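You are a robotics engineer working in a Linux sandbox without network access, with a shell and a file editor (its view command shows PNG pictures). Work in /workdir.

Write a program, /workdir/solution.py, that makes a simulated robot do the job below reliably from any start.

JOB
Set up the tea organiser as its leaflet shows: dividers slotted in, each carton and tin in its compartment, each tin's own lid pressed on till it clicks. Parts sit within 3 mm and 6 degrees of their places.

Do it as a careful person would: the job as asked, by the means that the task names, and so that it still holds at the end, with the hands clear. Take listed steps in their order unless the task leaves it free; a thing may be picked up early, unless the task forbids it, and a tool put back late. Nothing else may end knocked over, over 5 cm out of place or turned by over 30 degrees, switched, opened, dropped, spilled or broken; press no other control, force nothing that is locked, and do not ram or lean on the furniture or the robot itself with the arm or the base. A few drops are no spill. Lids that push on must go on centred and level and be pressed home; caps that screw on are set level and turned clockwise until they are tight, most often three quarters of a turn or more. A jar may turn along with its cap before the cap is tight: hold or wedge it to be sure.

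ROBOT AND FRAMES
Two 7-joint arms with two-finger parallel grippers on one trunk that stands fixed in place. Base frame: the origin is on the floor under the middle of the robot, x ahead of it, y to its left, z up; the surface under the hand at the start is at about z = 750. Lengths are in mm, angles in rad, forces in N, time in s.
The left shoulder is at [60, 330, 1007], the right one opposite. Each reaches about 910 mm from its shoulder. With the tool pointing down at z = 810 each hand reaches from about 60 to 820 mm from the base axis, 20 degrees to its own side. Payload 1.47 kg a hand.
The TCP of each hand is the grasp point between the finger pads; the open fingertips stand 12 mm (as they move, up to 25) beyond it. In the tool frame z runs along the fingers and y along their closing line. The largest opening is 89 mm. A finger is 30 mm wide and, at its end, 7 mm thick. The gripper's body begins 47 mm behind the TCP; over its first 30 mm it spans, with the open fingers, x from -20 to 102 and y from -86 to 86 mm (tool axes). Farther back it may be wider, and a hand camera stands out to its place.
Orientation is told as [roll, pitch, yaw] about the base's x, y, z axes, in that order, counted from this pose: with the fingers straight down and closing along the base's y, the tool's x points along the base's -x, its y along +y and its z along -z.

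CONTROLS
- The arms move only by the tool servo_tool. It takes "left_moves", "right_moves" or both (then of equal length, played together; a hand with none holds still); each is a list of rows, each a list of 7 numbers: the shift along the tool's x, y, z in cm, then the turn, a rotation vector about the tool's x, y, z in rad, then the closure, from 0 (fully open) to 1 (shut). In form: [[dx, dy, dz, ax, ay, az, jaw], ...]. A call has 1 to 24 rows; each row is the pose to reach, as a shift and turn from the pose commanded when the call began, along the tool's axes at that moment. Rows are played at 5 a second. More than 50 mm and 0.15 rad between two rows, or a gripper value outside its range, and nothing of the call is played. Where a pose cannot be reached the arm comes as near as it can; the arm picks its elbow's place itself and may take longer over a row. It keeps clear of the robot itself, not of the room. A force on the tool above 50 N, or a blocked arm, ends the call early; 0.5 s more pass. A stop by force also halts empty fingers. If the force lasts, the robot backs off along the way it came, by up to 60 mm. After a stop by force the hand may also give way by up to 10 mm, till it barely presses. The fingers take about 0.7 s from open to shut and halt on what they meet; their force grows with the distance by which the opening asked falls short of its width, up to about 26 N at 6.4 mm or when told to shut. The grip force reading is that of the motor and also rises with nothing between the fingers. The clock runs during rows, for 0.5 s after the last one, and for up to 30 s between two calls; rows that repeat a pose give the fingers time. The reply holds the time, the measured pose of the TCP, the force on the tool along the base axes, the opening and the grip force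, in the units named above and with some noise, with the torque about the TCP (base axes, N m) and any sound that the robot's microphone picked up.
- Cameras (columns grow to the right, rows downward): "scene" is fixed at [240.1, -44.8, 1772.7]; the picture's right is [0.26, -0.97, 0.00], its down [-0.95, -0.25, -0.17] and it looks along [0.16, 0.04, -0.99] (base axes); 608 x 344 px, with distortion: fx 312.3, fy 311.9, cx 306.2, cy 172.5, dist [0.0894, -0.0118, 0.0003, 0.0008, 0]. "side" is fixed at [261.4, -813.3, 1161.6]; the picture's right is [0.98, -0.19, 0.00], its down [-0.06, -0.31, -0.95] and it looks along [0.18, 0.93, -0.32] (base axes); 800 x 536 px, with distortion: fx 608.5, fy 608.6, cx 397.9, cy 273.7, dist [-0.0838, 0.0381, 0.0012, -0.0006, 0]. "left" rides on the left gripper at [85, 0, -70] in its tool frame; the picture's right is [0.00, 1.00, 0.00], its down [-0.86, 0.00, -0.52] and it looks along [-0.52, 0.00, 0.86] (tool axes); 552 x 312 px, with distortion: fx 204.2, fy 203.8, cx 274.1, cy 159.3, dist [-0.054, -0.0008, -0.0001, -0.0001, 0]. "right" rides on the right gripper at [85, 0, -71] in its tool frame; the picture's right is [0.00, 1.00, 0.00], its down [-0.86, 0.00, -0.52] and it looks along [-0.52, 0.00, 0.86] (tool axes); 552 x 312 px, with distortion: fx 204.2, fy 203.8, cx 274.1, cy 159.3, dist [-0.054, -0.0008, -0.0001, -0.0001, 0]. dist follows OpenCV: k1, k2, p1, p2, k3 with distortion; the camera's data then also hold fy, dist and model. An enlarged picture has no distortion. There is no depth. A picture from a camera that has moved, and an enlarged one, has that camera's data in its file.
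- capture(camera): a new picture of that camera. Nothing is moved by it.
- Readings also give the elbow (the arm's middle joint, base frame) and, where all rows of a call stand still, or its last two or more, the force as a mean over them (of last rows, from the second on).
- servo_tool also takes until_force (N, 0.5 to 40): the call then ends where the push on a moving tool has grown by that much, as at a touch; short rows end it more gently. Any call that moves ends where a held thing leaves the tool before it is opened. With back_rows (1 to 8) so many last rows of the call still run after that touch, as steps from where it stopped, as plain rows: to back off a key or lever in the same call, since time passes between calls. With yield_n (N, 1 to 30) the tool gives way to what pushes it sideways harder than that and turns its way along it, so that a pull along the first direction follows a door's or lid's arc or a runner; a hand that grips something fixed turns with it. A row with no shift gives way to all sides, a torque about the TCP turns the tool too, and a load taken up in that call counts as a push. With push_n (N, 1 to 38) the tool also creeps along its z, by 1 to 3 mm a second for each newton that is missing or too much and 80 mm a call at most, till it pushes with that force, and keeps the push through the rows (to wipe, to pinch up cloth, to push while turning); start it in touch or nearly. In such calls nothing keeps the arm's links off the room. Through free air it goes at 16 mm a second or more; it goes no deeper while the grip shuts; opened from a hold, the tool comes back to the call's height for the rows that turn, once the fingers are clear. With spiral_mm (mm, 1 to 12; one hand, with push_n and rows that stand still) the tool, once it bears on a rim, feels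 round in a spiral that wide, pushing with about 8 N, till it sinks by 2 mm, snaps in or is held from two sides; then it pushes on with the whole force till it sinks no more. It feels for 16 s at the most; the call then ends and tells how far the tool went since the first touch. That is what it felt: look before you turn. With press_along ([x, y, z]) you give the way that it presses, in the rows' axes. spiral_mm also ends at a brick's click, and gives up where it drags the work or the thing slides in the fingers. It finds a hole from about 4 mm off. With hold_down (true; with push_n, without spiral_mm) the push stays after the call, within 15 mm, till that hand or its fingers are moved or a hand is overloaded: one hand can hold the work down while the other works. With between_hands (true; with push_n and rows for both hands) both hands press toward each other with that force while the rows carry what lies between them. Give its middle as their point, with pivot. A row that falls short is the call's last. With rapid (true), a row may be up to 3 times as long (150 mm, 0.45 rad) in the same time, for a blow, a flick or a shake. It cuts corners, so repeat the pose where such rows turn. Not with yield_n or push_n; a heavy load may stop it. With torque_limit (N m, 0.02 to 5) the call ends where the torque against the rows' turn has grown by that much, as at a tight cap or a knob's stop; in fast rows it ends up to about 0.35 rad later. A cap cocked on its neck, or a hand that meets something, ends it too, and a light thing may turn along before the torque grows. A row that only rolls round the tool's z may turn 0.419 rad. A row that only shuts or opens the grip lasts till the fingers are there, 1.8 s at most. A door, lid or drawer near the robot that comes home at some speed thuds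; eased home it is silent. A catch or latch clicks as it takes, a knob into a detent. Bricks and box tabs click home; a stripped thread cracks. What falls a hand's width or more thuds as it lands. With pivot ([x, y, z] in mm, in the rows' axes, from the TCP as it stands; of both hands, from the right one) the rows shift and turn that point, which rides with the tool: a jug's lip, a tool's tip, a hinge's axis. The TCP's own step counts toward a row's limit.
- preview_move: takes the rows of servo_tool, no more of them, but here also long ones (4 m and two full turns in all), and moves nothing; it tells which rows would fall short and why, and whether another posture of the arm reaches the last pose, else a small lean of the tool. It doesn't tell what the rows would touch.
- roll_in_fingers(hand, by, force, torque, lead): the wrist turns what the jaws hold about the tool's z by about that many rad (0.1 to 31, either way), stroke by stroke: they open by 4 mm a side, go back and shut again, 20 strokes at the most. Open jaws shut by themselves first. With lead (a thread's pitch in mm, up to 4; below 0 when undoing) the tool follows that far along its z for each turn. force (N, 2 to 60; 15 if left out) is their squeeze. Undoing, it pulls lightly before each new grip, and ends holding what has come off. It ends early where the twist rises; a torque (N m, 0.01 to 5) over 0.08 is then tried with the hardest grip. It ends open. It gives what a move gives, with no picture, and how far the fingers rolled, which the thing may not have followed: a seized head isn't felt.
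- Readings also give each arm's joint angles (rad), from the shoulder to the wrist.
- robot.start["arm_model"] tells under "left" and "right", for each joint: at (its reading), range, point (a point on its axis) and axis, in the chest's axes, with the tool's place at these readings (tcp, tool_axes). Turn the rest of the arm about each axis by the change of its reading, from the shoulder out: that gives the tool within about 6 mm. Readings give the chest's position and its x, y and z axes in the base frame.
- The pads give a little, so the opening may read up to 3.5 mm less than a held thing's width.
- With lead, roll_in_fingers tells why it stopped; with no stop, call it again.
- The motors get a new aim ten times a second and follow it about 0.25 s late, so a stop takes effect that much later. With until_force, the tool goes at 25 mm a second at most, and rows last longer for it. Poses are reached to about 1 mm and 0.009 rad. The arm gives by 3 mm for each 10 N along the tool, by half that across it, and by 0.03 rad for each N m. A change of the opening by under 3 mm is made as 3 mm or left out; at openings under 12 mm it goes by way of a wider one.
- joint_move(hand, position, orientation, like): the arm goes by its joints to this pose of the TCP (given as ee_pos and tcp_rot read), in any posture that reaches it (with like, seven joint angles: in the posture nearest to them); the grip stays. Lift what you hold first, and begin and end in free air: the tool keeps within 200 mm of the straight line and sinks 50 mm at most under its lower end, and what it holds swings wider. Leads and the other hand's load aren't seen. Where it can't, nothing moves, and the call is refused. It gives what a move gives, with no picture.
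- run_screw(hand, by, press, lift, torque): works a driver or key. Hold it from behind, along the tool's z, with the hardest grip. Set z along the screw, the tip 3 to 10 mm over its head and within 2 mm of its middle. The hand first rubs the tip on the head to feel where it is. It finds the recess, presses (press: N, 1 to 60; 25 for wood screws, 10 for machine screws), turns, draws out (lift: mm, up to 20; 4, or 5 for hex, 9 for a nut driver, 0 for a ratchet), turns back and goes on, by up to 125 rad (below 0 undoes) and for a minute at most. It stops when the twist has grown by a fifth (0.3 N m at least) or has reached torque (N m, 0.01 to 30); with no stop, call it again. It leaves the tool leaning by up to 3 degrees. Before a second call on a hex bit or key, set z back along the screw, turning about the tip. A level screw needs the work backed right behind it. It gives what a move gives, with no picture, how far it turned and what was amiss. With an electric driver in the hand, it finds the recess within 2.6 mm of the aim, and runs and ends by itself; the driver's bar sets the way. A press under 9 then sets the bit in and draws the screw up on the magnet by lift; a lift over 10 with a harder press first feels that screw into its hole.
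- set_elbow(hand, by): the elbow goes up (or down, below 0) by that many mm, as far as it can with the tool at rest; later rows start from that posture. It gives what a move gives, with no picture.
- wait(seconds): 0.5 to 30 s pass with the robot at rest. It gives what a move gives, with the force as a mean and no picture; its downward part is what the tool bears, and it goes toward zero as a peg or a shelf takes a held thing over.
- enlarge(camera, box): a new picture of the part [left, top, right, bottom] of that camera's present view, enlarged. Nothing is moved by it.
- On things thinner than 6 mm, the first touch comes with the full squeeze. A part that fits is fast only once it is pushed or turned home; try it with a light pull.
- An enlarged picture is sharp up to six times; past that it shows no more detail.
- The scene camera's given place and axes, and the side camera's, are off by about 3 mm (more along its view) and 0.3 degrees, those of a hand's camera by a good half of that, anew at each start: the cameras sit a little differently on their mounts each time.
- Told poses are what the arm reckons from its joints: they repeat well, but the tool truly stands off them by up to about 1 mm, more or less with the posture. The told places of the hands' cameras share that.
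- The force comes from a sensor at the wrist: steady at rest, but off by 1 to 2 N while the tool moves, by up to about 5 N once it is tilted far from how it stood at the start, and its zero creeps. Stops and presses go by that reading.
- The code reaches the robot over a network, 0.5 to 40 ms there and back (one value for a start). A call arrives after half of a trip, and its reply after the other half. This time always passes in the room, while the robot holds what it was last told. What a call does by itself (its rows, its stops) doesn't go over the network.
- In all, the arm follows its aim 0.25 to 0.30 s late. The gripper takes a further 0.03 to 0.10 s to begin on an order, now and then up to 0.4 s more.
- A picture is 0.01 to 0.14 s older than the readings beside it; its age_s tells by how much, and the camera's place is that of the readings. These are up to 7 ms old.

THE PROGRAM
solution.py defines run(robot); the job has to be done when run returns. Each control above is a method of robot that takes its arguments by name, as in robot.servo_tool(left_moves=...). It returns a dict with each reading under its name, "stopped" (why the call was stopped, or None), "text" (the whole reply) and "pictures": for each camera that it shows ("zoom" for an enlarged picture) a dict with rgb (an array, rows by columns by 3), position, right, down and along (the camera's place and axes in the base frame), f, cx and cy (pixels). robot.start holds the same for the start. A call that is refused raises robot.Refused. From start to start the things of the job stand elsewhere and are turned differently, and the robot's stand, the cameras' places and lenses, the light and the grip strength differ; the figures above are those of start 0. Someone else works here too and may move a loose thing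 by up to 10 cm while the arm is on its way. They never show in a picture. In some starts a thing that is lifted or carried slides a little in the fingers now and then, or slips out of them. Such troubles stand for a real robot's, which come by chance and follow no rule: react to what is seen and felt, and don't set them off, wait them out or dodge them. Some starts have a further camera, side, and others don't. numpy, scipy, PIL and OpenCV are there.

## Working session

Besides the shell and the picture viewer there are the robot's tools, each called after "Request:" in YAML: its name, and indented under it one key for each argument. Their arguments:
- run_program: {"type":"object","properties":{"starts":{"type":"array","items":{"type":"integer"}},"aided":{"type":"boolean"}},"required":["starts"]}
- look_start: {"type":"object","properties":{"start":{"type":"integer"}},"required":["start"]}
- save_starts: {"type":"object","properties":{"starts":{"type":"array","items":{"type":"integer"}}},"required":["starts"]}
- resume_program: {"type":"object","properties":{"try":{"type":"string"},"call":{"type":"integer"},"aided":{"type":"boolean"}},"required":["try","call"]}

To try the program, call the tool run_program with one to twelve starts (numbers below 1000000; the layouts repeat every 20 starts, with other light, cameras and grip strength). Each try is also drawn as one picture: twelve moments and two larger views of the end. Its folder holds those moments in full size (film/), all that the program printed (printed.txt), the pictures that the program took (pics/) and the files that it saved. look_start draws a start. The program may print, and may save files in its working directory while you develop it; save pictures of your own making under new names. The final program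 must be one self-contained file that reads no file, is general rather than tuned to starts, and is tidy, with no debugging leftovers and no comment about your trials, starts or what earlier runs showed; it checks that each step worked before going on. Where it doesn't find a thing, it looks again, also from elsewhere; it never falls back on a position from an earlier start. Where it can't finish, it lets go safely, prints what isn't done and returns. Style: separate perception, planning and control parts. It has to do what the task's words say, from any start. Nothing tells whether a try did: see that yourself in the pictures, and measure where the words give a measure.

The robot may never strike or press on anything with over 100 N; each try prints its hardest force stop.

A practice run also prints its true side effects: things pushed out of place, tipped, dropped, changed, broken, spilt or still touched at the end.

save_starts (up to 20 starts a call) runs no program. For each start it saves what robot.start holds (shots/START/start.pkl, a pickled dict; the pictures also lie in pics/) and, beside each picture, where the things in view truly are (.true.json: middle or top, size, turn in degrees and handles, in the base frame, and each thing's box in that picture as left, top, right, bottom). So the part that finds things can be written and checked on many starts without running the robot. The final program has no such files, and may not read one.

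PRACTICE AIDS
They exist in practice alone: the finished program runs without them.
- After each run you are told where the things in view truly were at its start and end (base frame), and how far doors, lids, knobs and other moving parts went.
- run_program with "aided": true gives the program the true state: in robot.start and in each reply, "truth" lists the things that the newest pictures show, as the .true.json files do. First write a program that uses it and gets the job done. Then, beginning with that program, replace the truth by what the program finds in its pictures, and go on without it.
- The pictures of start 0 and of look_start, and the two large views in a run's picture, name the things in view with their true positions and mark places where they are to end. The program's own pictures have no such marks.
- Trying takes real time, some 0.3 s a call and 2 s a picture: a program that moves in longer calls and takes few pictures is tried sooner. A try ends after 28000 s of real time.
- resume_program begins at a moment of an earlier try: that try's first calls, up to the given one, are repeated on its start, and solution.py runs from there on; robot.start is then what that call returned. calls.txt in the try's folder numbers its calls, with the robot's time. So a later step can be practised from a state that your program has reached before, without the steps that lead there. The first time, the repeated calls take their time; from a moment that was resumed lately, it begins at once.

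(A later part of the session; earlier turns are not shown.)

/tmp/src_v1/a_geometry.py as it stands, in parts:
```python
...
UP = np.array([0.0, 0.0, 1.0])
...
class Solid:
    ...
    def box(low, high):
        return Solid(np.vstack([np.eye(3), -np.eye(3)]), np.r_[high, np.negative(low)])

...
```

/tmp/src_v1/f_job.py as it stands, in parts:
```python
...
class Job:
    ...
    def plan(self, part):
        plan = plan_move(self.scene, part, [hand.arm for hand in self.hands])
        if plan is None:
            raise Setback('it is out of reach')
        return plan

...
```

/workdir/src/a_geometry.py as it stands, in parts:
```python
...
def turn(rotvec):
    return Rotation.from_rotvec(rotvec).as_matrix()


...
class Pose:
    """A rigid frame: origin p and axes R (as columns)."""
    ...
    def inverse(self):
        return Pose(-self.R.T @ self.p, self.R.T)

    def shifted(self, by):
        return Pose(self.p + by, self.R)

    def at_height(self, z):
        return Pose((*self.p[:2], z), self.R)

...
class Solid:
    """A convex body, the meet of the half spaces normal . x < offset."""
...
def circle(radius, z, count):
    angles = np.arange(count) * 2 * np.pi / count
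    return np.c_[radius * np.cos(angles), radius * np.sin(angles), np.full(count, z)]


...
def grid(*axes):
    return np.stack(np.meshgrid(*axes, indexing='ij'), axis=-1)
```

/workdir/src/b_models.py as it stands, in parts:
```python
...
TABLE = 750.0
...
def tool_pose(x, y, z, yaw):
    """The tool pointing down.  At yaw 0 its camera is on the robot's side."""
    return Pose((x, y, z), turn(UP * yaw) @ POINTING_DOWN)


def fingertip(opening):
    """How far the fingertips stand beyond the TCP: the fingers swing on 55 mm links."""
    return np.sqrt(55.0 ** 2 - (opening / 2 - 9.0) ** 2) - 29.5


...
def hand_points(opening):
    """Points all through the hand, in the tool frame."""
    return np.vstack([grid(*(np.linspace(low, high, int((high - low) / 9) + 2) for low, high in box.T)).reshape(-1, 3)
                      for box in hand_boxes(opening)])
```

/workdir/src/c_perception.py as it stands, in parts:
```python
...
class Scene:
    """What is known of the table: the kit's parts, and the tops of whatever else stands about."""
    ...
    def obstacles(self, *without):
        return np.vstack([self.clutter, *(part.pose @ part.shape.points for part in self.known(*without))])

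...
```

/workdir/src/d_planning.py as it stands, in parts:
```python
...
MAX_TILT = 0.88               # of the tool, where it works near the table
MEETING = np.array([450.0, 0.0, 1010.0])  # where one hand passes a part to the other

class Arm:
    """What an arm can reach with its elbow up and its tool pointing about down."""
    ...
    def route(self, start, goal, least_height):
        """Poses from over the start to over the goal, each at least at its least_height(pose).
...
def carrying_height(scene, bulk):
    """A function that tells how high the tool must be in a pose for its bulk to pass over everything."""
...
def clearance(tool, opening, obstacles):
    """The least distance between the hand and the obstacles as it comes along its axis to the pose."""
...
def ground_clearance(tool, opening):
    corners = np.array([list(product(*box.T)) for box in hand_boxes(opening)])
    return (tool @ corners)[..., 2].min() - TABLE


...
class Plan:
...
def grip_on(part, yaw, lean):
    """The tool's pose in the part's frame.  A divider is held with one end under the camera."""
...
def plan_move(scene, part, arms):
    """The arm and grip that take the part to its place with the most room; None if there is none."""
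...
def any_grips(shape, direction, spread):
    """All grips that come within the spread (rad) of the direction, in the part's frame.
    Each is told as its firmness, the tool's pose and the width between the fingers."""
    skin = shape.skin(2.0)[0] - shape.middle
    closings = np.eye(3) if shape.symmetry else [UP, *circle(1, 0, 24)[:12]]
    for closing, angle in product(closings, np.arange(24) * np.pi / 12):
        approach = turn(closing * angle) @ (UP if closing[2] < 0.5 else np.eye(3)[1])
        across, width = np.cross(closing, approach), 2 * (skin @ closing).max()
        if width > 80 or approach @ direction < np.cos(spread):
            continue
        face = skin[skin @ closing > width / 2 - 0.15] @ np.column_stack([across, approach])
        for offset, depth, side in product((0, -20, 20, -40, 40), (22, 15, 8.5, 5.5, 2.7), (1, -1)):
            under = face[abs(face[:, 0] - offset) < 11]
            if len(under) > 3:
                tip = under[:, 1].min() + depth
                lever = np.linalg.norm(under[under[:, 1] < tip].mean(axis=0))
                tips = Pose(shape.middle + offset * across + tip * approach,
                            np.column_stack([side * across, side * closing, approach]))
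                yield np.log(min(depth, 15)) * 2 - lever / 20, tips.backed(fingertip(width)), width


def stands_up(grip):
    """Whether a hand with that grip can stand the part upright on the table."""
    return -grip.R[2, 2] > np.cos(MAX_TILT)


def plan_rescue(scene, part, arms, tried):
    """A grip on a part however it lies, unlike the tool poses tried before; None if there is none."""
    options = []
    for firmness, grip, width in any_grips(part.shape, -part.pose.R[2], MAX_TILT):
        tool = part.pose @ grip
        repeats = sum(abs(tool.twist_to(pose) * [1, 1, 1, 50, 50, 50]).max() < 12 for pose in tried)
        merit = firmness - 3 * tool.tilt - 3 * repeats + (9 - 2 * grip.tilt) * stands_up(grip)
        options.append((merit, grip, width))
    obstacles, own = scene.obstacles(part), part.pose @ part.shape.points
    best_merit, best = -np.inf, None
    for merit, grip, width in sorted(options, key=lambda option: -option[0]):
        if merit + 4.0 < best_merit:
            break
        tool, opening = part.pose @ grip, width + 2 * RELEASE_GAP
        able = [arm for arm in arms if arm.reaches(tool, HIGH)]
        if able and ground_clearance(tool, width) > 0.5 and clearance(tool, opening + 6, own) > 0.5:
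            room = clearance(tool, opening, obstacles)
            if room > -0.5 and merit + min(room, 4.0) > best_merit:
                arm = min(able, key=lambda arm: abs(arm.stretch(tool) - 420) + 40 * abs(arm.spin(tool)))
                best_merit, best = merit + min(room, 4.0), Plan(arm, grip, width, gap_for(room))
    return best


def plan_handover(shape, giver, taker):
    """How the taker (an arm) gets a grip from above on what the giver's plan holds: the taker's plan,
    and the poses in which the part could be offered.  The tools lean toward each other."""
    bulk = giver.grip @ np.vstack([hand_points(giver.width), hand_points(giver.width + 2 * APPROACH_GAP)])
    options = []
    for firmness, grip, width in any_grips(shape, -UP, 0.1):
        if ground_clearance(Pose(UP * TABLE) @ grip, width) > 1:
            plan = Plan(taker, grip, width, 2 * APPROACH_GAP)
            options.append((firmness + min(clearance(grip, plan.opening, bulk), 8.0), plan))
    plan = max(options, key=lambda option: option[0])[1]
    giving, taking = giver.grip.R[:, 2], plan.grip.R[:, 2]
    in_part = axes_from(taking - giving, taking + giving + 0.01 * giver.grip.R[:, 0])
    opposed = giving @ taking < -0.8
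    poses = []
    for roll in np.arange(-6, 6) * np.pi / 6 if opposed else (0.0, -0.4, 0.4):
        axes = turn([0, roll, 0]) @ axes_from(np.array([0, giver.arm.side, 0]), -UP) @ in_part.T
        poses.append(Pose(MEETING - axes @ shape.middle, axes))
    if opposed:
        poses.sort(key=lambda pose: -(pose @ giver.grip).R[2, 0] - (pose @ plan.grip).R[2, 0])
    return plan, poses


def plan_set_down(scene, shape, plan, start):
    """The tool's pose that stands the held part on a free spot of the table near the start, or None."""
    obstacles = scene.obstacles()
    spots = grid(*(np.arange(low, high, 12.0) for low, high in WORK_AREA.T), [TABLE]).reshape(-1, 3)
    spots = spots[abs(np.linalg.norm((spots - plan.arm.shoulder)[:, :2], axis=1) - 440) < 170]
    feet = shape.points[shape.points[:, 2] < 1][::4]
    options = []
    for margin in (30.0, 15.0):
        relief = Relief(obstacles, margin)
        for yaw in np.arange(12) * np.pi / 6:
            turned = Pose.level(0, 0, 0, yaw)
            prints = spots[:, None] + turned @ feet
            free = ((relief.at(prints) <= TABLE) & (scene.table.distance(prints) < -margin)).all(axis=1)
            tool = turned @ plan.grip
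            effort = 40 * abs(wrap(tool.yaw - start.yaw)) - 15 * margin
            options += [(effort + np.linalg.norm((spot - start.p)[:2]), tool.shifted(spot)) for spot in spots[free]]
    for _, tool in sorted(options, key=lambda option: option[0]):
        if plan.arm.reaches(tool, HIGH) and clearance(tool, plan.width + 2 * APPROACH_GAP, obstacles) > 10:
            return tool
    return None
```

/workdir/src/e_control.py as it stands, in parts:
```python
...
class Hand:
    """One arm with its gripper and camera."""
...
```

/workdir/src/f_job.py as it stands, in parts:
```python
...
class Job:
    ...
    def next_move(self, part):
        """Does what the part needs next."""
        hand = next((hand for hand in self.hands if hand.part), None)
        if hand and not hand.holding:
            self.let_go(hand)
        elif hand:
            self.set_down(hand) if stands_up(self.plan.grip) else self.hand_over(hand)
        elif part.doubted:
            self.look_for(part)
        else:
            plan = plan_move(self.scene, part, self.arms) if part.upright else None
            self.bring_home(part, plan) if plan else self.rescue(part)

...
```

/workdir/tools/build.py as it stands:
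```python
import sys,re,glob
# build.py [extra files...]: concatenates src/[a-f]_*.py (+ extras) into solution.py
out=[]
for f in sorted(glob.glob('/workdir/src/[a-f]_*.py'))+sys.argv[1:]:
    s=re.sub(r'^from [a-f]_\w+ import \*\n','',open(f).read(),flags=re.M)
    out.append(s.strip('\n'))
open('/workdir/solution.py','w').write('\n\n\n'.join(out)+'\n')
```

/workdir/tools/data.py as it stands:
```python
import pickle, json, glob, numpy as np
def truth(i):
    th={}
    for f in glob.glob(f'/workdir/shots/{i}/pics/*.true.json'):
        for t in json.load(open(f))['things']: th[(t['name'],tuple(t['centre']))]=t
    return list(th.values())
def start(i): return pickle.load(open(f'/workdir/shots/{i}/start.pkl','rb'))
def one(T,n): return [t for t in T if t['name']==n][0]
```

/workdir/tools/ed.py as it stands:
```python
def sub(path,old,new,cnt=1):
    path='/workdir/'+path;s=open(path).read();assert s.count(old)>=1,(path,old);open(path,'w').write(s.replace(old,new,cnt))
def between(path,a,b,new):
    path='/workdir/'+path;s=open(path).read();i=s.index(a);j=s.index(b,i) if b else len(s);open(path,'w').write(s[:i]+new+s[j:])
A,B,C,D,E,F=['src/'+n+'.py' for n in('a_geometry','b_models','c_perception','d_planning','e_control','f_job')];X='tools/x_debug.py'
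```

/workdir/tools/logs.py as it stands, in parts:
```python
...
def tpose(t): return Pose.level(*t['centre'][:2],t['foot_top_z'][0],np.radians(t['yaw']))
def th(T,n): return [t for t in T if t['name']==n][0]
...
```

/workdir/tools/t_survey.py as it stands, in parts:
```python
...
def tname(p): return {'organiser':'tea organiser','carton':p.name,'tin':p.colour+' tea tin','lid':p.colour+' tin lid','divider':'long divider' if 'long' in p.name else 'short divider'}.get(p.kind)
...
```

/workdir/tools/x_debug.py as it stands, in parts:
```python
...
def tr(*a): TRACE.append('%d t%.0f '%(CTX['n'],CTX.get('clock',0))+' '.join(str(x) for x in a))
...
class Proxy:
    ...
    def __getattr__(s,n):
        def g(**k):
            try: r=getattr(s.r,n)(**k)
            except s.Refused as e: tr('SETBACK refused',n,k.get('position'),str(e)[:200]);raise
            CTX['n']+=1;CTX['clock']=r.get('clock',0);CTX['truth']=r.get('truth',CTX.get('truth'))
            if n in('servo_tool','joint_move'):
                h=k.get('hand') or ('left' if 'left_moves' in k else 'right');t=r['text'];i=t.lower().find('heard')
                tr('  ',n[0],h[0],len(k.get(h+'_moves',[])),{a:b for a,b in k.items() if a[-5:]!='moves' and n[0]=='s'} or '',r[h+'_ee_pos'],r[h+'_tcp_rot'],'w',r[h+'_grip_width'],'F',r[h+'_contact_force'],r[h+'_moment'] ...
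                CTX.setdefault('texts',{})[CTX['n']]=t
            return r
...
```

```bash
cd /workdir && cat > tools/t_plan.py <<'E'
import sys,time;sys.path.insert(0,'/workdir/tools')
from logs import *
from d_planning import *
from t_survey import tname
import data
arms=[Arm(-1),Arm(1)]
def scene(i):
    T=data.truth(i);S=Scene()
    sh=sorted([t for t in T if t['name']=='short divider'],key=lambda t:-t['centre'][0])
    for p in S.parts:
        if p.kind=='stand': p.pose=tpose(sh[0]).at_height(750)
        elif 'short' in p.name: p.pose=tpose(sh[p.name[0]=='r'])
        else: p.pose=tpose(th(T,tname(p)))
    S.clutter=np.vstack([np.array([*t['centre'][:2],0])+circle(t['size'][0]/2,z,48) for t in T if 'cup' in t['name'] for z in np.arange(t['foot_top_z'][1],750,-13)]+[grid([S.organiser.pose.p[0]+225],np.arange(-150,250,5.),[834]).reshape(-1,3)])
    S.table=Solid.box((215,-330,0),(760,380,2000));return S
if __name__=='__main__':
  for i in range(20):
    S=scene(i);t0=time.time();out=[]
    for p in S.parts[2:]:
        pl=plan_move(S,p,arms)
        if pl is None: out.append(p.name+' NONE');p.pose=p.home.pose@p.place;continue
        a,b=p.pose@pl.grip,p.home.pose@pl.seat@pl.grip
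        r=[clearance(a,pl.width+4.6,S.obstacles(p)),clearance(b,pl.width+4.6,S.obstacles(p,p.home))]
        p.pose=None
        R=pl.arm.route(a,b,carrying_height(S,np.vstack([hand_points(pl.width),pl.grip.inverse()@p.shape.points])))
        h=[(q@pl.grip.inverse()).p[2]-750 for q in R]
        out.append('%s%d/%d%s h%d-%d'%('RL'[pl.arm.side>0],*np.floor(r),'' if pl.grip.tilt<0.01 else '(%.2f)'%pl.grip.tilt,h[0],max(h)))
        p.pose=p.home.pose@pl.seat
    print(i,' '.join(out),round(time.time()-t0,1))
E
python3 tools/t_plan.py; cat > /tmp/t3.py <<'E'
import sys;sys.path.insert(0,'/workdir/tools')
from t_plan import *
rng=np.random.default_rng(0)
for name,rot in (('long divider',(np.pi/2,0,0)),('left short divider',(np.pi/2,0,0)),('sweetener carton',(np.pi/2,0,0)),('stirrer carton',(np.pi/2,0,0)),('sugar carton',(np.pi,0,0)),('red tin',(np.pi/2,0,0)),('red lid',(np.pi,0,0)),('red lid',(.3,0,0))):
  for i in (0,3,7):
    S=scene(i);p=[q for q in S.parts if q.name==name][0];xy=p.pose.p.copy()
    if p.kind=='divider':
        p.pose=None;xy=(plan_set_down(S,p.shape,Plan(arms[0],grip_on(p,0,0),5,5),tool_pose(*xy,0))@grip_on(p,0,0).inverse());yaw=xy.yaw;xy=xy.p
    else: yaw=rng.uniform(0,6.28)
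    R=turn(UP*yaw)@turn(rot);q=Pose(xy-R@p.shape.middle,R);p.pose=q.shifted(UP*(750-(q@p.shape.edges[:,:3])[:,2].min()))
    t0=time.time();pl=plan_rescue(S,p,arms,[]);t1=time.time()
    if pl is None: print(name,i,'NONE');continue
    tool=p.pose@pl.grip;s='%s %d: w%.0f gap%.1f tilt %.0f tip %s dir %s'%(name,i,pl.width,pl.gap,np.degrees(tool.tilt),(pl.grip@(0,0,fingertip(pl.width))).round(0),pl.grip.R[:,2].round(1))
    p.pose=None
    if not stands_up(pl.grip):
        g=pl;pl,offers=plan_handover(p.shape,pl,arms[pl.arm.side<0])
        s+=' | HO tip %s room %.0f A%s B%s'%((pl.grip@(0,0,fingertip(pl.width))).round(0),clearance(pl.grip,pl.opening,g.grip@hand_points(g.width+10)),*[np.r_[(offers[0]@x.grip).R[:,2],(offers[0]@x.grip).R[2,0]].round(1) for x in(g,pl)])
    t2=time.time();d=plan_set_down(S,p.shape,pl,tool)
    print(s,'| down',d and (d.p-tool.p).round(0),'t %.1f %.1f %.1f'%(t1-t0,t2-t1,time.time()-t2))
E
python3 /tmp/t3.py
```

```text
0 R6/15 h62-62 R6/3 h62-62 R6/3 h62-62 L15/8 h62-62 L15/15 h62-62 L15/15 h62-114 R12/6 h62-138 R15/1 h62-138 R15/3 h62-94 R11/2 h62-138 L13/2 h133-133 R15/2 h133-138 3.1
1 L6/15 h62-62 R6/3 h62-62 R6/3 h62-62 L14/8 h62-108 L15/15 h62-62 L15/15(0.12) h133-133 R15/6 h62-138 R15/1 h62-114 R15/3 h62-94 R15/2 h62-138 R15/3(0.12) h62-138 L12/2(0.12) h65-138 4.4
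2 R6/15 h62-62 L6/3 h62-62 L6/3 h62-62 L15/8 h62-62 L14/15 h133-133 L15/15 h62-114 R15/7 h62-138 R15/1 h62-138 R15/3 h62-94 R15/2 h62-138 R14/3(0.12) h126-138 L9/2 h79-138 3.5
3 R6/15 h62-62 L6/3 h62-62 R6/3 h62-62 L15/8 h62-62 L15/15 h133-133 L15/15 h62-114 R15/6 h62-138 R15/1 h62-114 R15/3 h62-94 R15/2 h62-138 R15/2 h62-138 L13/2 h79-138 3.0
4 R6/15 h62-62 R6/3 h62-62 R6/3 h62-62 L15/8 h108-108 L15/15 h62-62 L15/15 h62-114 R15/6 h78-138 R15/1 h62-114 R15/3 h62-94 R15/2 h62-138 L14/2 h62-114 L14/2 h62-137 3.1
5 R6/15 h62-86 R6/3 h62-62 R6/3 h62-62 L15/8 h62-62 L15/15 h62-62 L15/15 h62-114 R15/6 h62-138 R15/1 h62-138 R15/3 h62-94 R15/2 h64-138 R14/2 h132-138 L12/2 h87-138 3.1
6 R6/15 h62-62 L6/3 h62-62 R6/3 h62-62 L15/8 h108-108 L15/15 h62-62 R15/15 h62-114 R15/6 h62-138 R15/1 h62-114 R15/3 h62-94 R15/2 h62-138 L12/2 h71-137 L12/2 h66-138 3.3
7 L6/15 h62-62 L6/3 h62-62 L6/3 h62-62 L15/8 h62-62 L15/15 h132-132 L15/15 h66-114 R15/6 h62-138 R15/1 h62-138 R15/3 h62-94 R12/2(0.12) h132-138 L12/2 h62-114 R9/2(0.12) h87-138 4.4
8 L6/15 h62-62 L6/3 h62-62 L6/3 h62-62 R15/8 h108-132 L12/15 h62-62 L15/15 h62-114 R15/6 h62-138 R11/0 h133-138 R15/3 h62-94 R15/2 h62-138 L15/2 h62-114 L12/2 h78-138 4.8
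9 R6/15 h62-62 R6/3 h62-62 R6/3 h62-62 L15/8 h62-62 L15/15 h62-62 L15/15 h62-114 R15/6 h62-138 R15/1 h62-114 R15/3 h62-94 R15/2 h62-138 L13/2 h66-138 R15/2 h62-96 2.6
10 L6/15 h62-62 L6/3 h62-62 L6/3 h62-62 L15/8 h62-62 L12/15 h84-132 L15/15 h62-114 R15/6 h62-138 R15/1 h62-114 R15/3 h62-94 R15/2 h79-138 L12/2 h64-135 L5/2 h90-138 2.7
11 L6/15 h62-62 L6/3 h62-62 L6/3 h62-62 L15/8 h84-108 L15/15 h62-132 L15/15 h66-114 R15/6 h62-138 R15/1 h62-114 R15/3 h62-94 R15/2 h62-138 L13/3(0.22) h62-138 L15/2 h71-138 3.5
12 R6/15 h62-62 R6/3 h62-62 R6/3 h62-62 L15/8 h62-62 L15/15 h62-94 L15/15 h62-114 R15/12 h62-138 R15/1 h62-114 R15/1 h62-138 R15/2 h62-138 R13/2 h71-114 L13/2 h79-96 2.5
13 L6/15 h62-62 L6/3 h62-62 L6/3 h62-62 L15/8 h62-62 L15/15 h62-132 L15/15 h62-114 R15/6 h62-138 R15/1 h62-114 R15/3 h62-138 R15/2 h62-138 R14/2 h71-114 R13/2 h66-96 3.1
14 L6/15 h62-62 L6/3 h62-62 L6/3 h62-62 L15/8 h62-64 L15/15 h132-132 L15/15 h90-114 R15/6 h62-138 R15/1 h62-114 R15/3 h62-94 L8/2 h90-138 R15/2 h62-138 L15/2 h64-138 2.6
15 L6/15 h62-62 L6/3 h62-62 L6/3 h62-62 L15/8 h108-108 L15/15 h62-62 L15/15 h62-114 R15/6 h62-138 R15/1 h62-138 R15/3 h62-94 R15/2 h71-138 R12/2 h71-138 R11/2 h91-138 2.6
16 R6/15 h62-62 R6/3 h62-62 R6/3 h62-62 L10/8 h62-108 L15/15 h62-62 L15/15 h62-114 R15/6 h62-138 R15/1 h62-114 R15/3 h62-94 R9/2 h79-138 R15/2 h67-138 L15/2 h79-138 2.7
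17 R6/15 h62-62 R6/3 h62-62 R6/3 h62-62 L15/8 h62-108 L15/15 h62-62 L15/15 h62-114 R15/6 h62-138 R15/1 h62-114 R15/3 h62-94 R15/2 h62-138 R13/2 h66-138 R5/2 h90-138 2.7
18 R6/15 h62-62 R6/3 h62-62 R6/3 h62-62 L15/8 h62-108 L15/15 h62-62 L15/15 h62-114 R15/6 h62-138 R15/1 h62-114 R15/3 h62-94 R15/2 h62-138 R14/2 h79-138 R13/2 h87-138 2.5
19 R6/15 h84-108 R6/3 h62-62 R6/3 h62-62 R15/8 h84-130 L15/15 h62-62 R15/15 h62-114 R15/6 h62-138 R15/1 h62-138 R15/3 h62-94 R15/2 h62-138 R7/3(0.12) h66-137 R11/2 h89-138 3.0
long divider 0: w36 gap4.4 tilt 0 tip [-40.  -1.  18.] dir [-0. -1.  0.] | HO tip [ 0.  0. 13.] room 8 A[ 0.   0.7 -0.7 -0. ] B[ 0.  -0.7 -0.7  0. ] | down [  8. -23.  12.] t 0.1 0.1 0.2
long divider 3: w36 gap2.9 tilt 0 tip [-0. -1. 18.] dir [-0. -1.  0.] | HO tip [40.  0. 13.] room 8 A[ 0.   0.7 -0.7 -0. ] B[ 0.  -0.7 -0.7  0. ] | down [-40.   0.  12.] t 0.1 0.2 0.2
long divider 7: w36 gap3.5 tilt 0 tip [-20.  -1.  18.] dir [-0. -1.  0.] | HO tip [20.  0. 13.] room 8 A[ 0.   0.7 -0.7 -0. ] B[ 0.  -0.7 -0.7  0. ] | down [ 0.  0. 12.] t 0.1 0.1 0.2
left short divider 0: w36 gap5.0 tilt 0 tip [-0. -1. 18.] dir [-0. -1.  0.] | HO tip [40.  0. 13.] room 8 A[ 0.   0.7 -0.7 -0. ] B[ 0.  -0.7 -0.7  0. ] | down [-40.   0.  12.] t 0.1 0.1 0.1
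left short divider 3: w36 gap2.9 tilt 0 tip [20. -1. 18.] dir [-0. -1.  0.] | HO tip [-20.   0.  13.] room 9 A[-0.  -0.7 -0.7 -0. ] B[-0.   0.7 -0.7  0. ] | down [24.  0. 12.] t 0.1 0.1 0.1
left short divider 7: w36 gap4.2 tilt 0 tip [-0. -1. 18.] dir [-0. -1.  0.] | HO tip [40.  0. 13.] room 8 A[-0.  -0.7 -0.7 -0. ] B[-0.   0.7 -0.7  0. ] | down [-40. -12.  12.] t 0.1 0.2 0.2
sweetener carton 0: w52 gap5.0 tilt 45 tip [ 0. 17. -6.] dir [ 0.  -0.7 -0.7] | down [-30. -28. -49.] t 0.1 0.0 0.5
sweetener carton 3: w52 gap4.0 tilt 45 tip [ 0. 17. 22.] dir [ 0.  -0.7 -0.7] | down [-29. -12. -20.] t 0.1 0.0 0.2
sweetener carton 7: w52 gap5.0 tilt 45 tip [ 0. 17. 22.] dir [ 0.  -0.7 -0.7] | down [-44. -14. -20.] t 0.0 0.0 0.2
stirrer carton 0: w52 gap3.5 tilt 45 tip [ 0. 26. 54.] dir [ 0.  -0.7 -0.7] | down [-334.   -2.    2.] t 0.1 0.0 0.2
stirrer carton 3: w52 gap4.5 tilt 45 tip [ 0. 22. 49.] dir [ 0.  -0.7 -0.7] | down [-17.  21.   2.] t 0.1 0.0 0.2
stirrer carton 7: w52 gap3.3 tilt 45 tip [ 0. 17. 44.] dir [ 0.  -0.7 -0.7] | down [ -16. -315.    2.] t 0.0 0.0 0.2
sugar carton 0: w52 gap5.0 tilt 0 tip [ 0.  0. 23.] dir [0. 0. 1.] | HO tip [ 0.  0. 65.] room 15 A[ 0. -1.  0.  1.] B[ 0.  1.  0. -1.] | down [-176.  -40.    0.] t 0.1 0.0 0.2
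sugar carton 3: w52 gap5.0 tilt 0 tip [ 0.  0. 23.] dir [0. 0. 1.] | HO tip [ 0.  0. 65.] room 15 A[ 0. -1.  0.  1.] B[ 0.  1.  0. -1.] | down [-37. -65.   0.] t 0.1 0.0 0.3
sugar carton 7: w52 gap5.0 tilt 0 tip [ 0.  0. 23.] dir [0. 0. 1.] | HO tip [ 0.  0. 65.] room 15 A[ 0.  -1.  -0.   0.5] B[ 0.   1.  -0.   0.9] | down [ -45. -306.    0.] t 0.1 0.1 0.3
red tin 0: w52 gap3.7 tilt 47 tip [-0. -2. 31.] dir [-0.2 -0.7 -0.7] | down [ 8. -1.  7.] t 0.2 0.0 0.3
red tin 3: w52 gap5.0 tilt 45 tip [ 0. -2.  3.] dir [ 0.  -0.7 -0.7] | down [277. 547. -21.] t 0.1 0.0 1.9
red tin 7: w52 gap5.0 tilt 45 tip [ 0. -2. 31.] dir [ 0.  -0.7 -0.7] | down [ 16. -23.   7.] t 0.1 0.0 0.6
red lid 0: w55 gap5.0 tilt 15 tip [ 0. -0.  6.] dir [ 0.  -0.3  1. ] | HO tip [ 0. -0.  2.] room 15 A[-0.1 -1.   0.1  0.5] B[-0.1  1.   0.1  0.9] | down [  -5. -268.   -3.] t 0.4 0.1 0.2
red lid 3: w55 gap5.0 tilt 0 tip [0. 0. 9.] dir [0. 0. 1.] | HO tip [ 0. -0.  2.] room 15 A[ 0.   1.  -0.   0.5] B[ 0.  -1.  -0.   0.9] | down [-100.  123.   -0.] t 0.1 0.1 0.2
red lid 7: w55 gap5.0 tilt 0 tip [0. 0. 9.] dir [0. 0. 1.] | HO tip [ 0. -0.  2.] room 15 A[-0.   1.  -0.   0.5] B[-0.  -1.  -0.   0.9] | down [-17.   9.  -0.] t 0.2 0.1 0.3
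red lid 0: w55 gap5.0 tilt 5 tip [ 0. -1.  2.] dir [ 0.1 -0.3 -1. ] | down [-38.  -8.  -8.] t 0.1 0.0 0.2
red lid 3: w55 gap5.0 tilt 2 tip [ 0. -3. -4.] dir [ 0.  -0.3 -1. ] | down [-1.  5. -8.] t 0.1 0.0 0.2
red lid 7: w55 gap2.9 tilt 2 tip [ 0. -3. -4.] dir [ 0.  -0.3 -1. ] | down [-6. -6. -8.] t 0.1 0.0 0.3
```

```bash
cd /workdir/tools && python3 - <<'E'
from ed import *
between(D,"def stands_up","def plan_rescue",'''def stands_up(grip, width):
    """Whether a hand with that grip can stand the part upright on the table."""
    return -grip.R[2, 2] > np.cos(MAX_TILT) and ground_clearance(grip.shifted(UP * TABLE), width) > 0.5


''')
sub(D,"* stands_up(grip)","* stands_up(grip, width)")
sub(D,"(22, 15, 8.5, 5.5, 2.7)","(31, 22, 15, 8.5, 5.5, 2.7)")
sub(D,"        if ground_clearance(Pose(UP * TABLE) @ grip, width) > 1:","        if stands_up(grip, width):")
sub(D,"            options.append((firmness + min(clearance(grip, plan.opening, bulk), 8.0), plan))","            cameras_together = grip.R[:, 0] @ giver.grip.R[:, 0]\n            options.append((firmness + min(clearance(grip, plan.opening, bulk), 8.0) + 0.3 * cameras_together, plan))")
sub(D,"- 15 * margin","- 8 * margin")
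sub(D,"[450.0, 0.0, 1010.0]","[450.0, 0.0, 1030.0]")
sub(F,"stands_up(self.plan.grip)","stands_up(self.plan.grip, self.plan.width)",5)
sub(X,"            try: r=getattr(s.r,n)(**k)\n","            fake=n=='servo_tool' and CTX.get('drop') and CTX['drop'](k)\n            try: r=getattr(s.r,n)(**k)\n")
sub(X,"            CTX['n']+=1;","            if fake: r['stopped']='(harness) the held thing left the tool'\n            CTX['n']+=1;")
E
cat > x_drop.py <<'E'
# practice harness: opens the fingers during the first carry of a part
DROP_KINDS={'divider':1,'carton':1,'tin':1,'lid':1};DROPPED=set()
_carry=Hand.carry
def _cr(s,goal,scene):
    rng=CTX.setdefault('rng',np.random.default_rng(int(abs(s.robot.start['left_ee_pos'][0])*1000+abs(s.robot.start['pictures']['scene']['position'][0])*77)))
    part=s.part
    if part.name not in DROPPED:
        DROPPED.add(part.name)
        if rng.random()<DROP_KINDS[part.kind]:
            at=int(rng.integers(5,20))
            def drop(k):
                key=s.name+'_moves';rows=k[key];i=min(at,len(rows)-3)
                c=float(np.clip(1-(s.width+14)/89,0,1))
                k[key]=rows[:i]+[r[:6]+[c] for r in rows[i:i+3]]
                CTX['drop']=None;tr('DROP',part.name,'row',i);return True
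            CTX['drop']=drop
    return _carry(s,goal,scene)
Hand.carry=_cr
E
cd .. && python3 /tmp/t3.py | cut -c1-150 | sed -n 7,18p; python3 tools/build.py tools/x_debug.py && python3 -c "import solution" && rm -rf runs/00* runs/01[0-7]* && df -h /workdir | tail -1
```

```text
/dev/vda        252G  2.6G   79G   4% /Traceback (most recent call last):
  File "/tmp/t3.py", line 15, in <module>
    if not stands_up(pl.grip):
           ~~~~~~~~~^^^^^^^^^
TypeError: stands_up() missing 1 required positional argument: 'width'
```

Request:
run_program:
  starts: [18,9,12]
  aided: true

```text
start 18: the program ran to its end; ended at 709 s after 429 calls; force stops 0; side effects: none; picture: runs/023_start18/film.png
truly, at the start (base frame, mm): tea organiser middle [482.0, -43.0, 771.0], turned -83.0 degrees; long divider middle [361.0, -24.0, 772.0], turned -89.0 degrees; short divider middle [291.0, -25.0, 772.0], turned -89.0 degrees; short divider middle [326.0, -25.0, 772.0], turned -89.0 degrees; red tea tin middle [308.0, -191.0, 783.0], turned 107.0 degrees; green tea tin middle [339.0, -272.0, 783.0], turned -8.0 degrees; blue tea tin middle [583.0, -225.0, 783.0], turned 35.0 degrees; sugar carton middle [451.0, 121.0, 794.0], turned -88.0 degrees; stirrer carton middle [555.0, 139.0, 806.0], turned -130.0 degrees; sweetener carton middle [313.0, 168.0, 784.0], turned 112.0 degrees; red tin lid middle [629.0, -137.0, 755.0], turned -107.0 degrees; green tin lid middle [462.0, -254.0, 755.0], turned -65.0 degrees; blue tin lid middle [623.0, -21.0, 755.0], turned -3.0 degrees; large paper cup middle [343.0, 290.0, 796.0], turned -43.0 degrees; medium paper cup middle [503.0, 265.0, 789.0], turned -70.0 degrees; small paper cup middle [610.0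, 240.0, 780.0], turned 98.0 degrees
truly, at the end (base frame, mm): tea organiser middle [482.0, -43.0, 771.0], turned -82.0 degrees; long divider middle [482.0, -43.0, 774.0], turned -82.0 degrees; short divider middle [486.0, -75.0, 774.0], turned -172.0 degrees; short divider middle [478.0, -11.0, 774.0], turned -172.0 degrees; red tea tin middle [441.0, 16.0, 789.0], turned -83.0 degrees; green tea tin middle [451.0, -48.0, 789.0], turned -83.0 degrees; blue tea tin middle [458.0, -114.0, 789.0], turned -82.0 degrees; sugar carton middle [505.0, 25.0, 800.0], turned -82.0 degrees; stirrer carton middle [515.0, -40.0, 812.0], turned -172.0 degrees; sweetener carton middle [523.0, -104.0, 790.0], turned 98.0 degrees; red tin lid middle [441.0, 16.0, 819.0], turned -122.0 degrees; green tin lid middle [451.0, -48.0, 819.0], turned -41.0 degrees; blue tin lid middle [458.0, -114.0, 819.0], turned 102.0 degrees; small paper cup middle [338.0, 410.0, 780.0], turned -43.0 degrees; large paper cup middle [343.0, 545.0, 783.0], turned 47.0 degrees; large paper cup middle [343.0, 290.0, 796.0], turned -43.0 degrees
189 t0 MOVE FAILED stirrer carton it is not where it was seen
calls 429 setbacks 1 real 433

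start 9: the program ran to its end; ended at 967 s after 549 calls; force stops 0; side effects: none; picture: runs/023_start9/film.png
truly, at the start (base frame, mm): tea organiser middle [453.0, -50.0, 771.0], turned -90.0 degrees; long divider middle [326.0, -33.0, 772.0], turned -81.0 degrees; short divider middle [257.0, -44.0, 772.0], turned -81.0 degrees; short divider middle [292.0, -39.0, 772.0], turned -81.0 degrees; red tea tin middle [374.0, -227.0, 783.0], turned -176.0 degrees; green tea tin middle [283.0, -243.0, 783.0], turned 164.0 degrees; blue tea tin middle [466.0, -216.0, 783.0], turned -145.0 degrees; sugar carton middle [464.0, 158.0, 794.0], turned 28.0 degrees; stirrer carton middle [305.0, 120.0, 806.0], turned -156.0 degrees; sweetener carton middle [613.0, 136.0, 784.0], turned 135.0 degrees; red tin lid middle [580.0, -86.0, 755.0], turned -60.0 degrees; green tin lid middle [573.0, -302.0, 755.0], turned -84.0 degrees; blue tin lid middle [599.0, -186.0, 755.0], turned 16.0 degrees; medium paper cup middle [453.0, 265.0, 789.0], turned -70.0 degrees; small paper cup middle [560.0, 240.0, 780.0], turned 98.0 degrees; large paper cup middle [293.0, 290.0, 796.0], turned -43.0 degrees
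truly, at the end (base frame, mm): tea organiser middle [450.0, -50.0, 771.0], turned -90.0 degrees; long divider middle [450.0, -50.0, 774.0], turned -90.0 degrees; short divider middle [451.0, -82.0, 774.0], turned -180.0 degrees; short divider middle [450.0, -17.0, 774.0], turned -180.0 degrees; red tea tin middle [418.0, 15.0, 789.0], turned -89.0 degrees; green tea tin middle [418.0, -50.0, 789.0], turned -87.0 degrees; blue tea tin middle [419.0, -116.0, 789.0], turned -86.0 degrees; sugar carton middle [483.0, 14.0, 800.0], turned 1.0 degrees; stirrer carton middle [483.0, -50.0, 812.0], turned -179.0 degrees; sweetener carton middle [484.0, -116.0, 790.0], turned 91.0 degrees; red tin lid middle [418.0, 15.0, 819.0], turned 39.0 degrees; green tin lid middle [418.0, -50.0, 819.0], turned -45.0 degrees; blue tin lid middle [419.0, -116.0, 819.0], turned 20.0 degrees; small paper cup middle [288.0, 410.0, 780.0], turned -43.0 degrees; medium paper cup middle [413.0, 360.0, 789.0], turned -43.0 degrees; large paper cup middle [293.0, 545.0, 783.0], turned 47.0 degrees
85 t149 MOVE FAILED left short divider it slipped out of the fingers
159 t254 MOVE FAILED right short divider it does not go in
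210 t0 MOVE FAILED sweetener carton it is not where it was seen
457 t753 MOVE FAILED blue lid it slipped out of the fingers
477 t0 MOVE FAILED blue lid it is far from where it was
calls 549 setbacks 5 real 601

start 12: the program ran to its end; ended at 694 s after 434 calls; force stops 0; side effects: none; picture: runs/023_start12/film.png
truly, at the start (base frame, mm): tea organiser middle [439.0, -66.0, 771.0], turned 91.0 degrees; long divider middle [317.0, -30.0, 772.0], turned -97.0 degrees; short divider middle [247.0, -22.0, 772.0], turned -97.0 degrees; short divider middle [282.0, -26.0, 772.0], turned -97.0 degrees; red tea tin middle [317.0, -297.0, 783.0], turned 66.0 degrees; green tea tin middle [314.0, -187.0, 783.0], turned -52.0 degrees; blue tea tin middle [430.0, -251.0, 783.0], turned -102.0 degrees; sugar carton middle [584.0, 101.0, 794.0], turned -119.0 degrees; stirrer carton middle [497.0, 141.0, 806.0], turned -74.0 degrees; sweetener carton middle [373.0, 151.0, 784.0], turned -135.0 degrees; red tin lid middle [585.0, -131.0, 755.0], turned -95.0 degrees; green tin lid middle [558.0, -223.0, 755.0], turned 63.0 degrees; blue tin lid middle [600.0, 15.0, 755.0], turned -11.0 degrees; large paper cup middle [293.0, 290.0, 796.0], turned -43.0 degrees; medium paper cup middle [453.0, 265.0, 789.0], turned -70.0 degrees; divider stand middle [282.0, -26.0, 757.0], turned -97.0 degrees
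truly, at the end (base frame, mm): tea organiser middle [439.0, -66.0, 771.0], turned 91.0 degrees; long divider middle [439.0, -66.0, 774.0], turned -89.0 degrees; short divider middle [439.0, -33.0, 774.0], turned -179.0 degrees; short divider middle [440.0, -98.0, 774.0], turned -180.0 degrees; red tea tin middle [473.0, -130.0, 789.0], turned 93.0 degrees; green tea tin middle [471.0, -66.0, 789.0], turned 89.0 degrees; blue tea tin middle [471.0, -1.0, 789.0], turned 91.0 degrees; sugar carton middle [408.0, -132.0, 800.0], turned -179.0 degrees; stirrer carton middle [406.0, -67.0, 812.0], turned -89.0 degrees; sweetener carton middle [406.0, -2.0, 790.0], turned -180.0 degrees; red tin lid middle [473.0, -130.0, 819.0], turned -132.0 degrees; green tin lid middle [471.0, -66.0, 819.0], turned 86.0 degrees; blue tin lid middle [471.0, -1.0, 819.0], turned 35.0 degrees; small paper cup middle [288.0, 410.0, 780.0], turned -43.0 degrees; medium paper cup middle [413.0, 360.0, 789.0], turned -43.0 degrees; large paper cup middle [293.0, 545.0, 783.0], turned 47.0 degrees
123 t180 MOVE FAILED left short divider it does not go in
calls 434 setbacks 1 real 430
```

```bash
cd /workdir && cat > tools/tr.sh <<'E'
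#!/bin/bash
# tr.sh run from to [width]
awk -v a=$2 -v b=$3 '$1>=a && $1<=b' runs/$1/trace.txt | sed -e 's/np\.[a-z0-9]*//g; s/  */ /g; s/\[ /[/g; s/ q \[[^]]*\]//' | cut -c1-${4:-170}
E
chmod +x tools/tr.sh; tools/tr.sh 023_start18 186 198 | grep -v misfit; echo; tools/tr.sh 023_start9 207 219| grep -v misfit; echo;  tools/tr.sh 023_start12 104 135
```

```text
186 t295 s l 4 [503.7, 24.4, 949.5] [0.0, 0.0, 0.134] w 56.3 F [-1.0, 0.9, -0.5] [-0.13, -0.14, 0.01] 
187 t0 sight sugar carton(504.6 25.2 756.0|7.9 t0.0) -> True
187 t0 bring_home sugar carton(504.6 25.2 756.0|7.9 t0.0) -> None
187 t0 plan_move stirrer carton(554.2 139.3 750.0|-31.0 t0.0) -> plan L w52 gap 5.0 grip(0.0 0.0 110.8|180.0 t180.0) dir[0. 0. -1.]
188 t299 j l 0 [554.4, 139.6, 949.5] [0.003, -0.002, 2.601] w 56.3 F [-0.5, 1.0, -0.4] [-0.15, -0.07, 0.0] 
189 t0 sight stirrer carton(555.1 139.8 750.0|-40.0 t0.0) -> True
189 t0 watch left stirrer carton(555.1 139.8 750.0|-40.0 t0.0) SETBACK it is not where it was seen
189 t0 bring_home stirrer carton(555.1 139.8 750.0|-40.0 t0.0) SETBACK it is not where it was seen
189 t0 MOVE FAILED stirrer carton it is not where it was seen
190 t300 s l 2 [554.3, 139.4, 949.4] [0.003, -0.002, 2.599] w 88.7 F [-0.4, 1.0, -0.4] [-0.14, -0.05, 0.01] 
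191 t303 j l 0 [516.0, 108.5, 969.5] [-0.003, 0.0, 0.592] w 88.7 F [-0.3, 1.0, -0.4] [-0.13, -0.04, 0.01] 
193 t306 j l 0 [602.1, 122.1, 968.7] [0.0, 0.0, 2.777] w 88.7 F [-0.6, 0.8, -0.9] [-0.12, -0.08, 0.01] 
195 t310 j l 0 [547.3, 188.9, 969.2] [0.0, -0.002, -1.319] w 88.7 F [-1.0, 1.2, -0.5] [-0.17, -0.14, 0.01] 
196 t0 look_around left -> 
196 t0 sight organiser(482.4 -43.8 750.0|-82.1 t0.0) -> True
196 t0 REFIND stirrer carton(555.3 139.8 750.0|49.8 t0.0) True in None 8s err [0.3 0.8 0. ] true [555.0, 139.0, 806.0] -130.0 0
196 t0 look_for stirrer carton(555.3 139.8 750.0|49.8 t0.0) -> None
196 t0 plan_move stirrer carton(555.3 139.8 750.0|49.8 t0.0) -> plan L w52 gap 5.0 grip(0.0 0.0 110.8|90.0 t180.0) dir[0. 0. -1.]
197 t321 j l 0 [555.3, 139.9, 949.2] [0.001, -0.004, 2.437] w 88.7 F [-0.6, 1.2, -0.4] [-0.16, -0.08, 0.01] 
198 t0 sight stirrer carton(555.2 139.8 750.0|50.0 t0.0) -> True
198 t0 watch left stirrer carton(555.2 139.8 750.0|50.0 t0.0) -> 

207 t0 sight sweetener carton(613.4 136.3 750.0|44.8 t0.0) -> True
207 t0 watch left sweetener carton(613.4 136.3 750.0|44.8 t0.0) -> 
208 t343 s l 2 [613.4, 135.6, 949.5] [0.0, -0.001, -0.796] w 61.9 F [-0.2, 0.4, -0.2] [-0.06, -0.03, -0.02] 
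209 t347 s l 3 {'until_force': 4.0} [613.4, 135.8, 851.3] [0.0, 0.0, -0.798] w 61.9 F [0.2, 0.5, -0.2] [-0.07, 0.02, -0.02] 
210 t0 sight sweetener carton(613.4 136.3 750.0|44.8 t0.0) -> False
210 t0 watch left sweetener carton(613.4 136.3 750.0|44.8 t0.0) SETBACK it is not where it was seen
210 t0 bring_home sweetener carton(613.4 136.3 750.0|44.8 t0.0) SETBACK it is not where it was seen
210 t0 MOVE FAILED sweetener carton it is not where it was seen
211 t349 s l 4 [613.6, 136.1, 949.5] [0.0, -0.002, -0.796] w 61.9 F [0.0, 0.7, -0.4] [-0.09, 0.0, -0.02] 
212 t350 s l 2 [613.6, 136.1, 949.4] [0.0, -0.002, -0.796] w 88.8 F [0.0, 0.7, -0.3] [-0.09, 0.0, -0.02] 
213 t352 j l 0 [603.5, 185.5, 969.1] [0.002, 0.002, -1.3] w 88.8 F [-0.2, 0.8, -0.6] [-0.1, -0.03, -0.02] 
215 t355 j l 0 [660.1, 119.4, 968.7] [0.0, 0.0, 2.802] w 88.8 F [0.1, 0.8, -0.3] [-0.11, 0.01, -0.02] 
217 t358 j l 0 [575.3, 104.1, 968.8] [0.0, 0.002, 0.628] w 88.8 F [-0.1, 1.0, -0.6] [-0.12, -0.02, -0.02] 
218 t0 look_around left -> 
218 t0 sight organiser(450.9 -49.7 750.0|-89.6 t0.0) -> True
218 t0 REFIND sweetener carton(526.1 100.6 750.0|131.3 t0.0) True in None 4s err [0.1 0.6 0. ] true [526.0, 100.0, 784.0] 131.0 0
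218 t0 look_for sweetener carton(526.1 100.6 750.0|131.3 t0.0) -> None
218 t0 plan_move sweetener carton(526.1 100.6 750.0|131.3 t0.0) -> plan L w52 gap 5.0 grip(0.0 0.0 66.8|-0.0 t180.0) dir[0. 0. -1.]
219 t364 j l 0 [525.6, 100.9, 948.6] [-0.002, 0.0, 2.291] w 88.8 F [0.0, 0.7, -0.3] [-0.08, -0.01, -0.02] 

105 t0 locate_held -> fit(438.3 -98.9 794.5|0.8 t0.2) s0.64 n36
105 t0 LOAD left short divider change [-0.5 0. -0. -0. 0. 0. ] err [0.4 0.1 2.5] tilt 3 0.2
106 t0 sight organiser(439.1 -65.9 750.0|90.6 t0.0) -> True
106 t0 misfit [1. -0.61 -0.4 0.01 3.05 2.53]
107 t164 s r 3 [418.0, -98.7, 839.1] [0.0, -0.005, -3.129] w 4.7 F [-0.1, -0.3, -0.3] [0.05, -0.01, -0.01] 
108 t0 sight organiser(439.2 -65.9 750.0|90.6 t0.0) -> True
108 t0 misfit [-0.43 -0.1 0.81 0.01 3.05 2.6 ]
109 t165 s r 3 [417.7, -98.7, 838.5] [0.0, -0.005, -3.129] w 4.7 F [-0.2, -0.1, -0.1] [0.03, -0.02, -0.02] 
110 t0 sight organiser(438.8 -66.0 750.0|90.6 t0.0) -> True
110 t0 misfit [-0.48 -0.02 0.21 0.01 3.05 2.66]
111 t166 s r 3 [416.6, -98.4, 838.2] [0.0, -0.005, -3.129] w 4.7 F [-0.2, -0.2, 0.0] [0.04, -0.02, -0.01] 
112 t0 sight organiser(438.9 -65.9 750.0|90.7 t0.0) -> True
112 t0 misfit [0.74 0.21 -0.1 0.01 3.05 2.25]
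113 t168 s r 3 [418.0, -98.1, 838.2] [0.0, -0.004, -3.129] w 4.7 F [-0.5, -0.3, -0.1] [0.06, -0.08, -0.01] 
114 t0 sight organiser(439.0 -65.9 750.0|90.7 t0.0) -> True
114 t0 misfit [-0.61 0.52 -0.09 0.01 2.05 1.76]
115 t169 s r 3 [416.8, -98.5, 838.0] [0.0, -0.005, -3.129] w 4.7 F [-0.2, -0.1, -0.3] [0.04, -0.01, -0.02] 
116 t0 sight organiser(438.9 -65.9 750.0|90.7 t0.0) -> True
116 t0 misfit [0.49 0.11 -0.3 0.01 3.05 2.24]
117 t171 s r 3 [417.2, -98.1, 838.3] [0.0, -0.005, -3.129] w 4.7 F [-0.4, -0.4, -0.2] [0.06, -0.04, -0.01] 
118 t0 sight organiser(439.0 -65.8 750.0|90.7 t0.0) -> True
118 t0 misfit [0.16 0.47 0.01 0.01 3.05 2.47]
119 t172 s r 3 [417.2, -98.9, 838.5] [0.0, -0.005, -3.129] w 4.7 F [-0.1, 0.2, -0.1] [-0.01, -0.01, -0.02] 
120 t0 sight organiser(439.0 -65.9 750.0|90.7 t0.0) -> True
120 t0 misfit [0.22 -0.27 0.21 0.01 3.05 2.4 ]
121 t177 s r 24 {'until_force': 4.0} [417.5, -98.6, 814.8] [0.0, -0.004, -3.129] w 4.7 F [-0.2, -0.3, -1.2] [0.0, -0.04, -0.03] stopped in row 20 (right hand): the force 
122 t178 s r 13 {'until_force': 4.0} [417.9, -98.8, 813.1] [0.0, -0.002, -3.131] w 4.7 F [0.3, 0.1, -1.3] [-0.02, -0.08, -0.05] stopped in row 4 (right hand): the force o
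123 t180 s r 12 {'until_force': 4.0} [418.2, -98.4, 812.7] [0.0, 0.002, -3.129] w 4.7 F [0.1, -0.1, -0.3] [0.02, -0.16, 0.0] stopped in row 4 (right hand): the force on t
123 t180 put right SETBACK it does not go in
123 t180 bring_home left short dividerNone SETBACK it does not go in
123 t180 MOVE FAILED left short divider it does not go in
123 t180 plan_set_down -> (282.9 123.0 793.1|150.0 t180.0)
124 t185 s r 24 [282.1, 121.6, 855.4] [0.005, -0.004, 2.623] w 4.7 F [-0.1, -0.1, -0.5] [0.03, -0.01, -0.02] 
125 t186 s r 1 [281.7, 121.5, 855.7] [0.005, -0.004, 2.625] w 4.7 F [-0.1, 0.1, -0.5] [-0.01, -0.01, -0.02] 
126 t188 s r 4 {'until_force': 4.0} [281.4, 121.7, 805.2] [0.005, -0.004, 2.625] w 4.7 F [0.4, -0.5, -0.3] [0.07, 0.08, -0.01] 
127 t191 s r 12 {'until_force': 5.0} [282.1, 121.8, 798.6] [0.005, 0.0, 2.625] w 4.7 F [0.1, -0.2, 0.6] [0.01, -0.07, -0.01] stopped in row 8 (right hand): the force on t
128 t192 s r 2 [282.0, 121.8, 798.4] [0.009, -0.007, 2.625] w 13.9 F [0.1, -0.3, -0.1] [0.04, 0.02, -0.02] 
129 t193 s r 5 [282.5, 121.5, 949.6] [0.007, -0.007, 2.625] w 13.9 F [-0.1, 0.1, 0.2] [-0.01, 0.0, -0.02] 
129 t193 let_go right -> None
129 t193 set_down right -> None
130 t195 j r 0 [339.2, -470.0, 1060.3] [0.001, -0.005, 1.047] w 13.9 F [0.2, 0.0, 0.2] [0.02, 0.03, -0.01] 
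131 t197 s l 2 [339.5, 470.3, 1060.1] [0.002, -0.003, -0.336] w 88.7 F [-0.2, 0.1, -0.3] [-0.01, -0.03, 0.01] 
132 t200 j l 0 [311.4, 159.5, 969.0] [0.003, -0.003, -1.637] w 88.7 F [-0.2, 0.2, -0.2] [-0.01, -0.06, 0.01] 
134 t204 j l 0 [337.9, 77.0, 968.8] [-0.005, 0.0, 2.407] w 88.7 F [-0.3, 0.0, -0.2] [0.0, -0.05, 0.01] 
```

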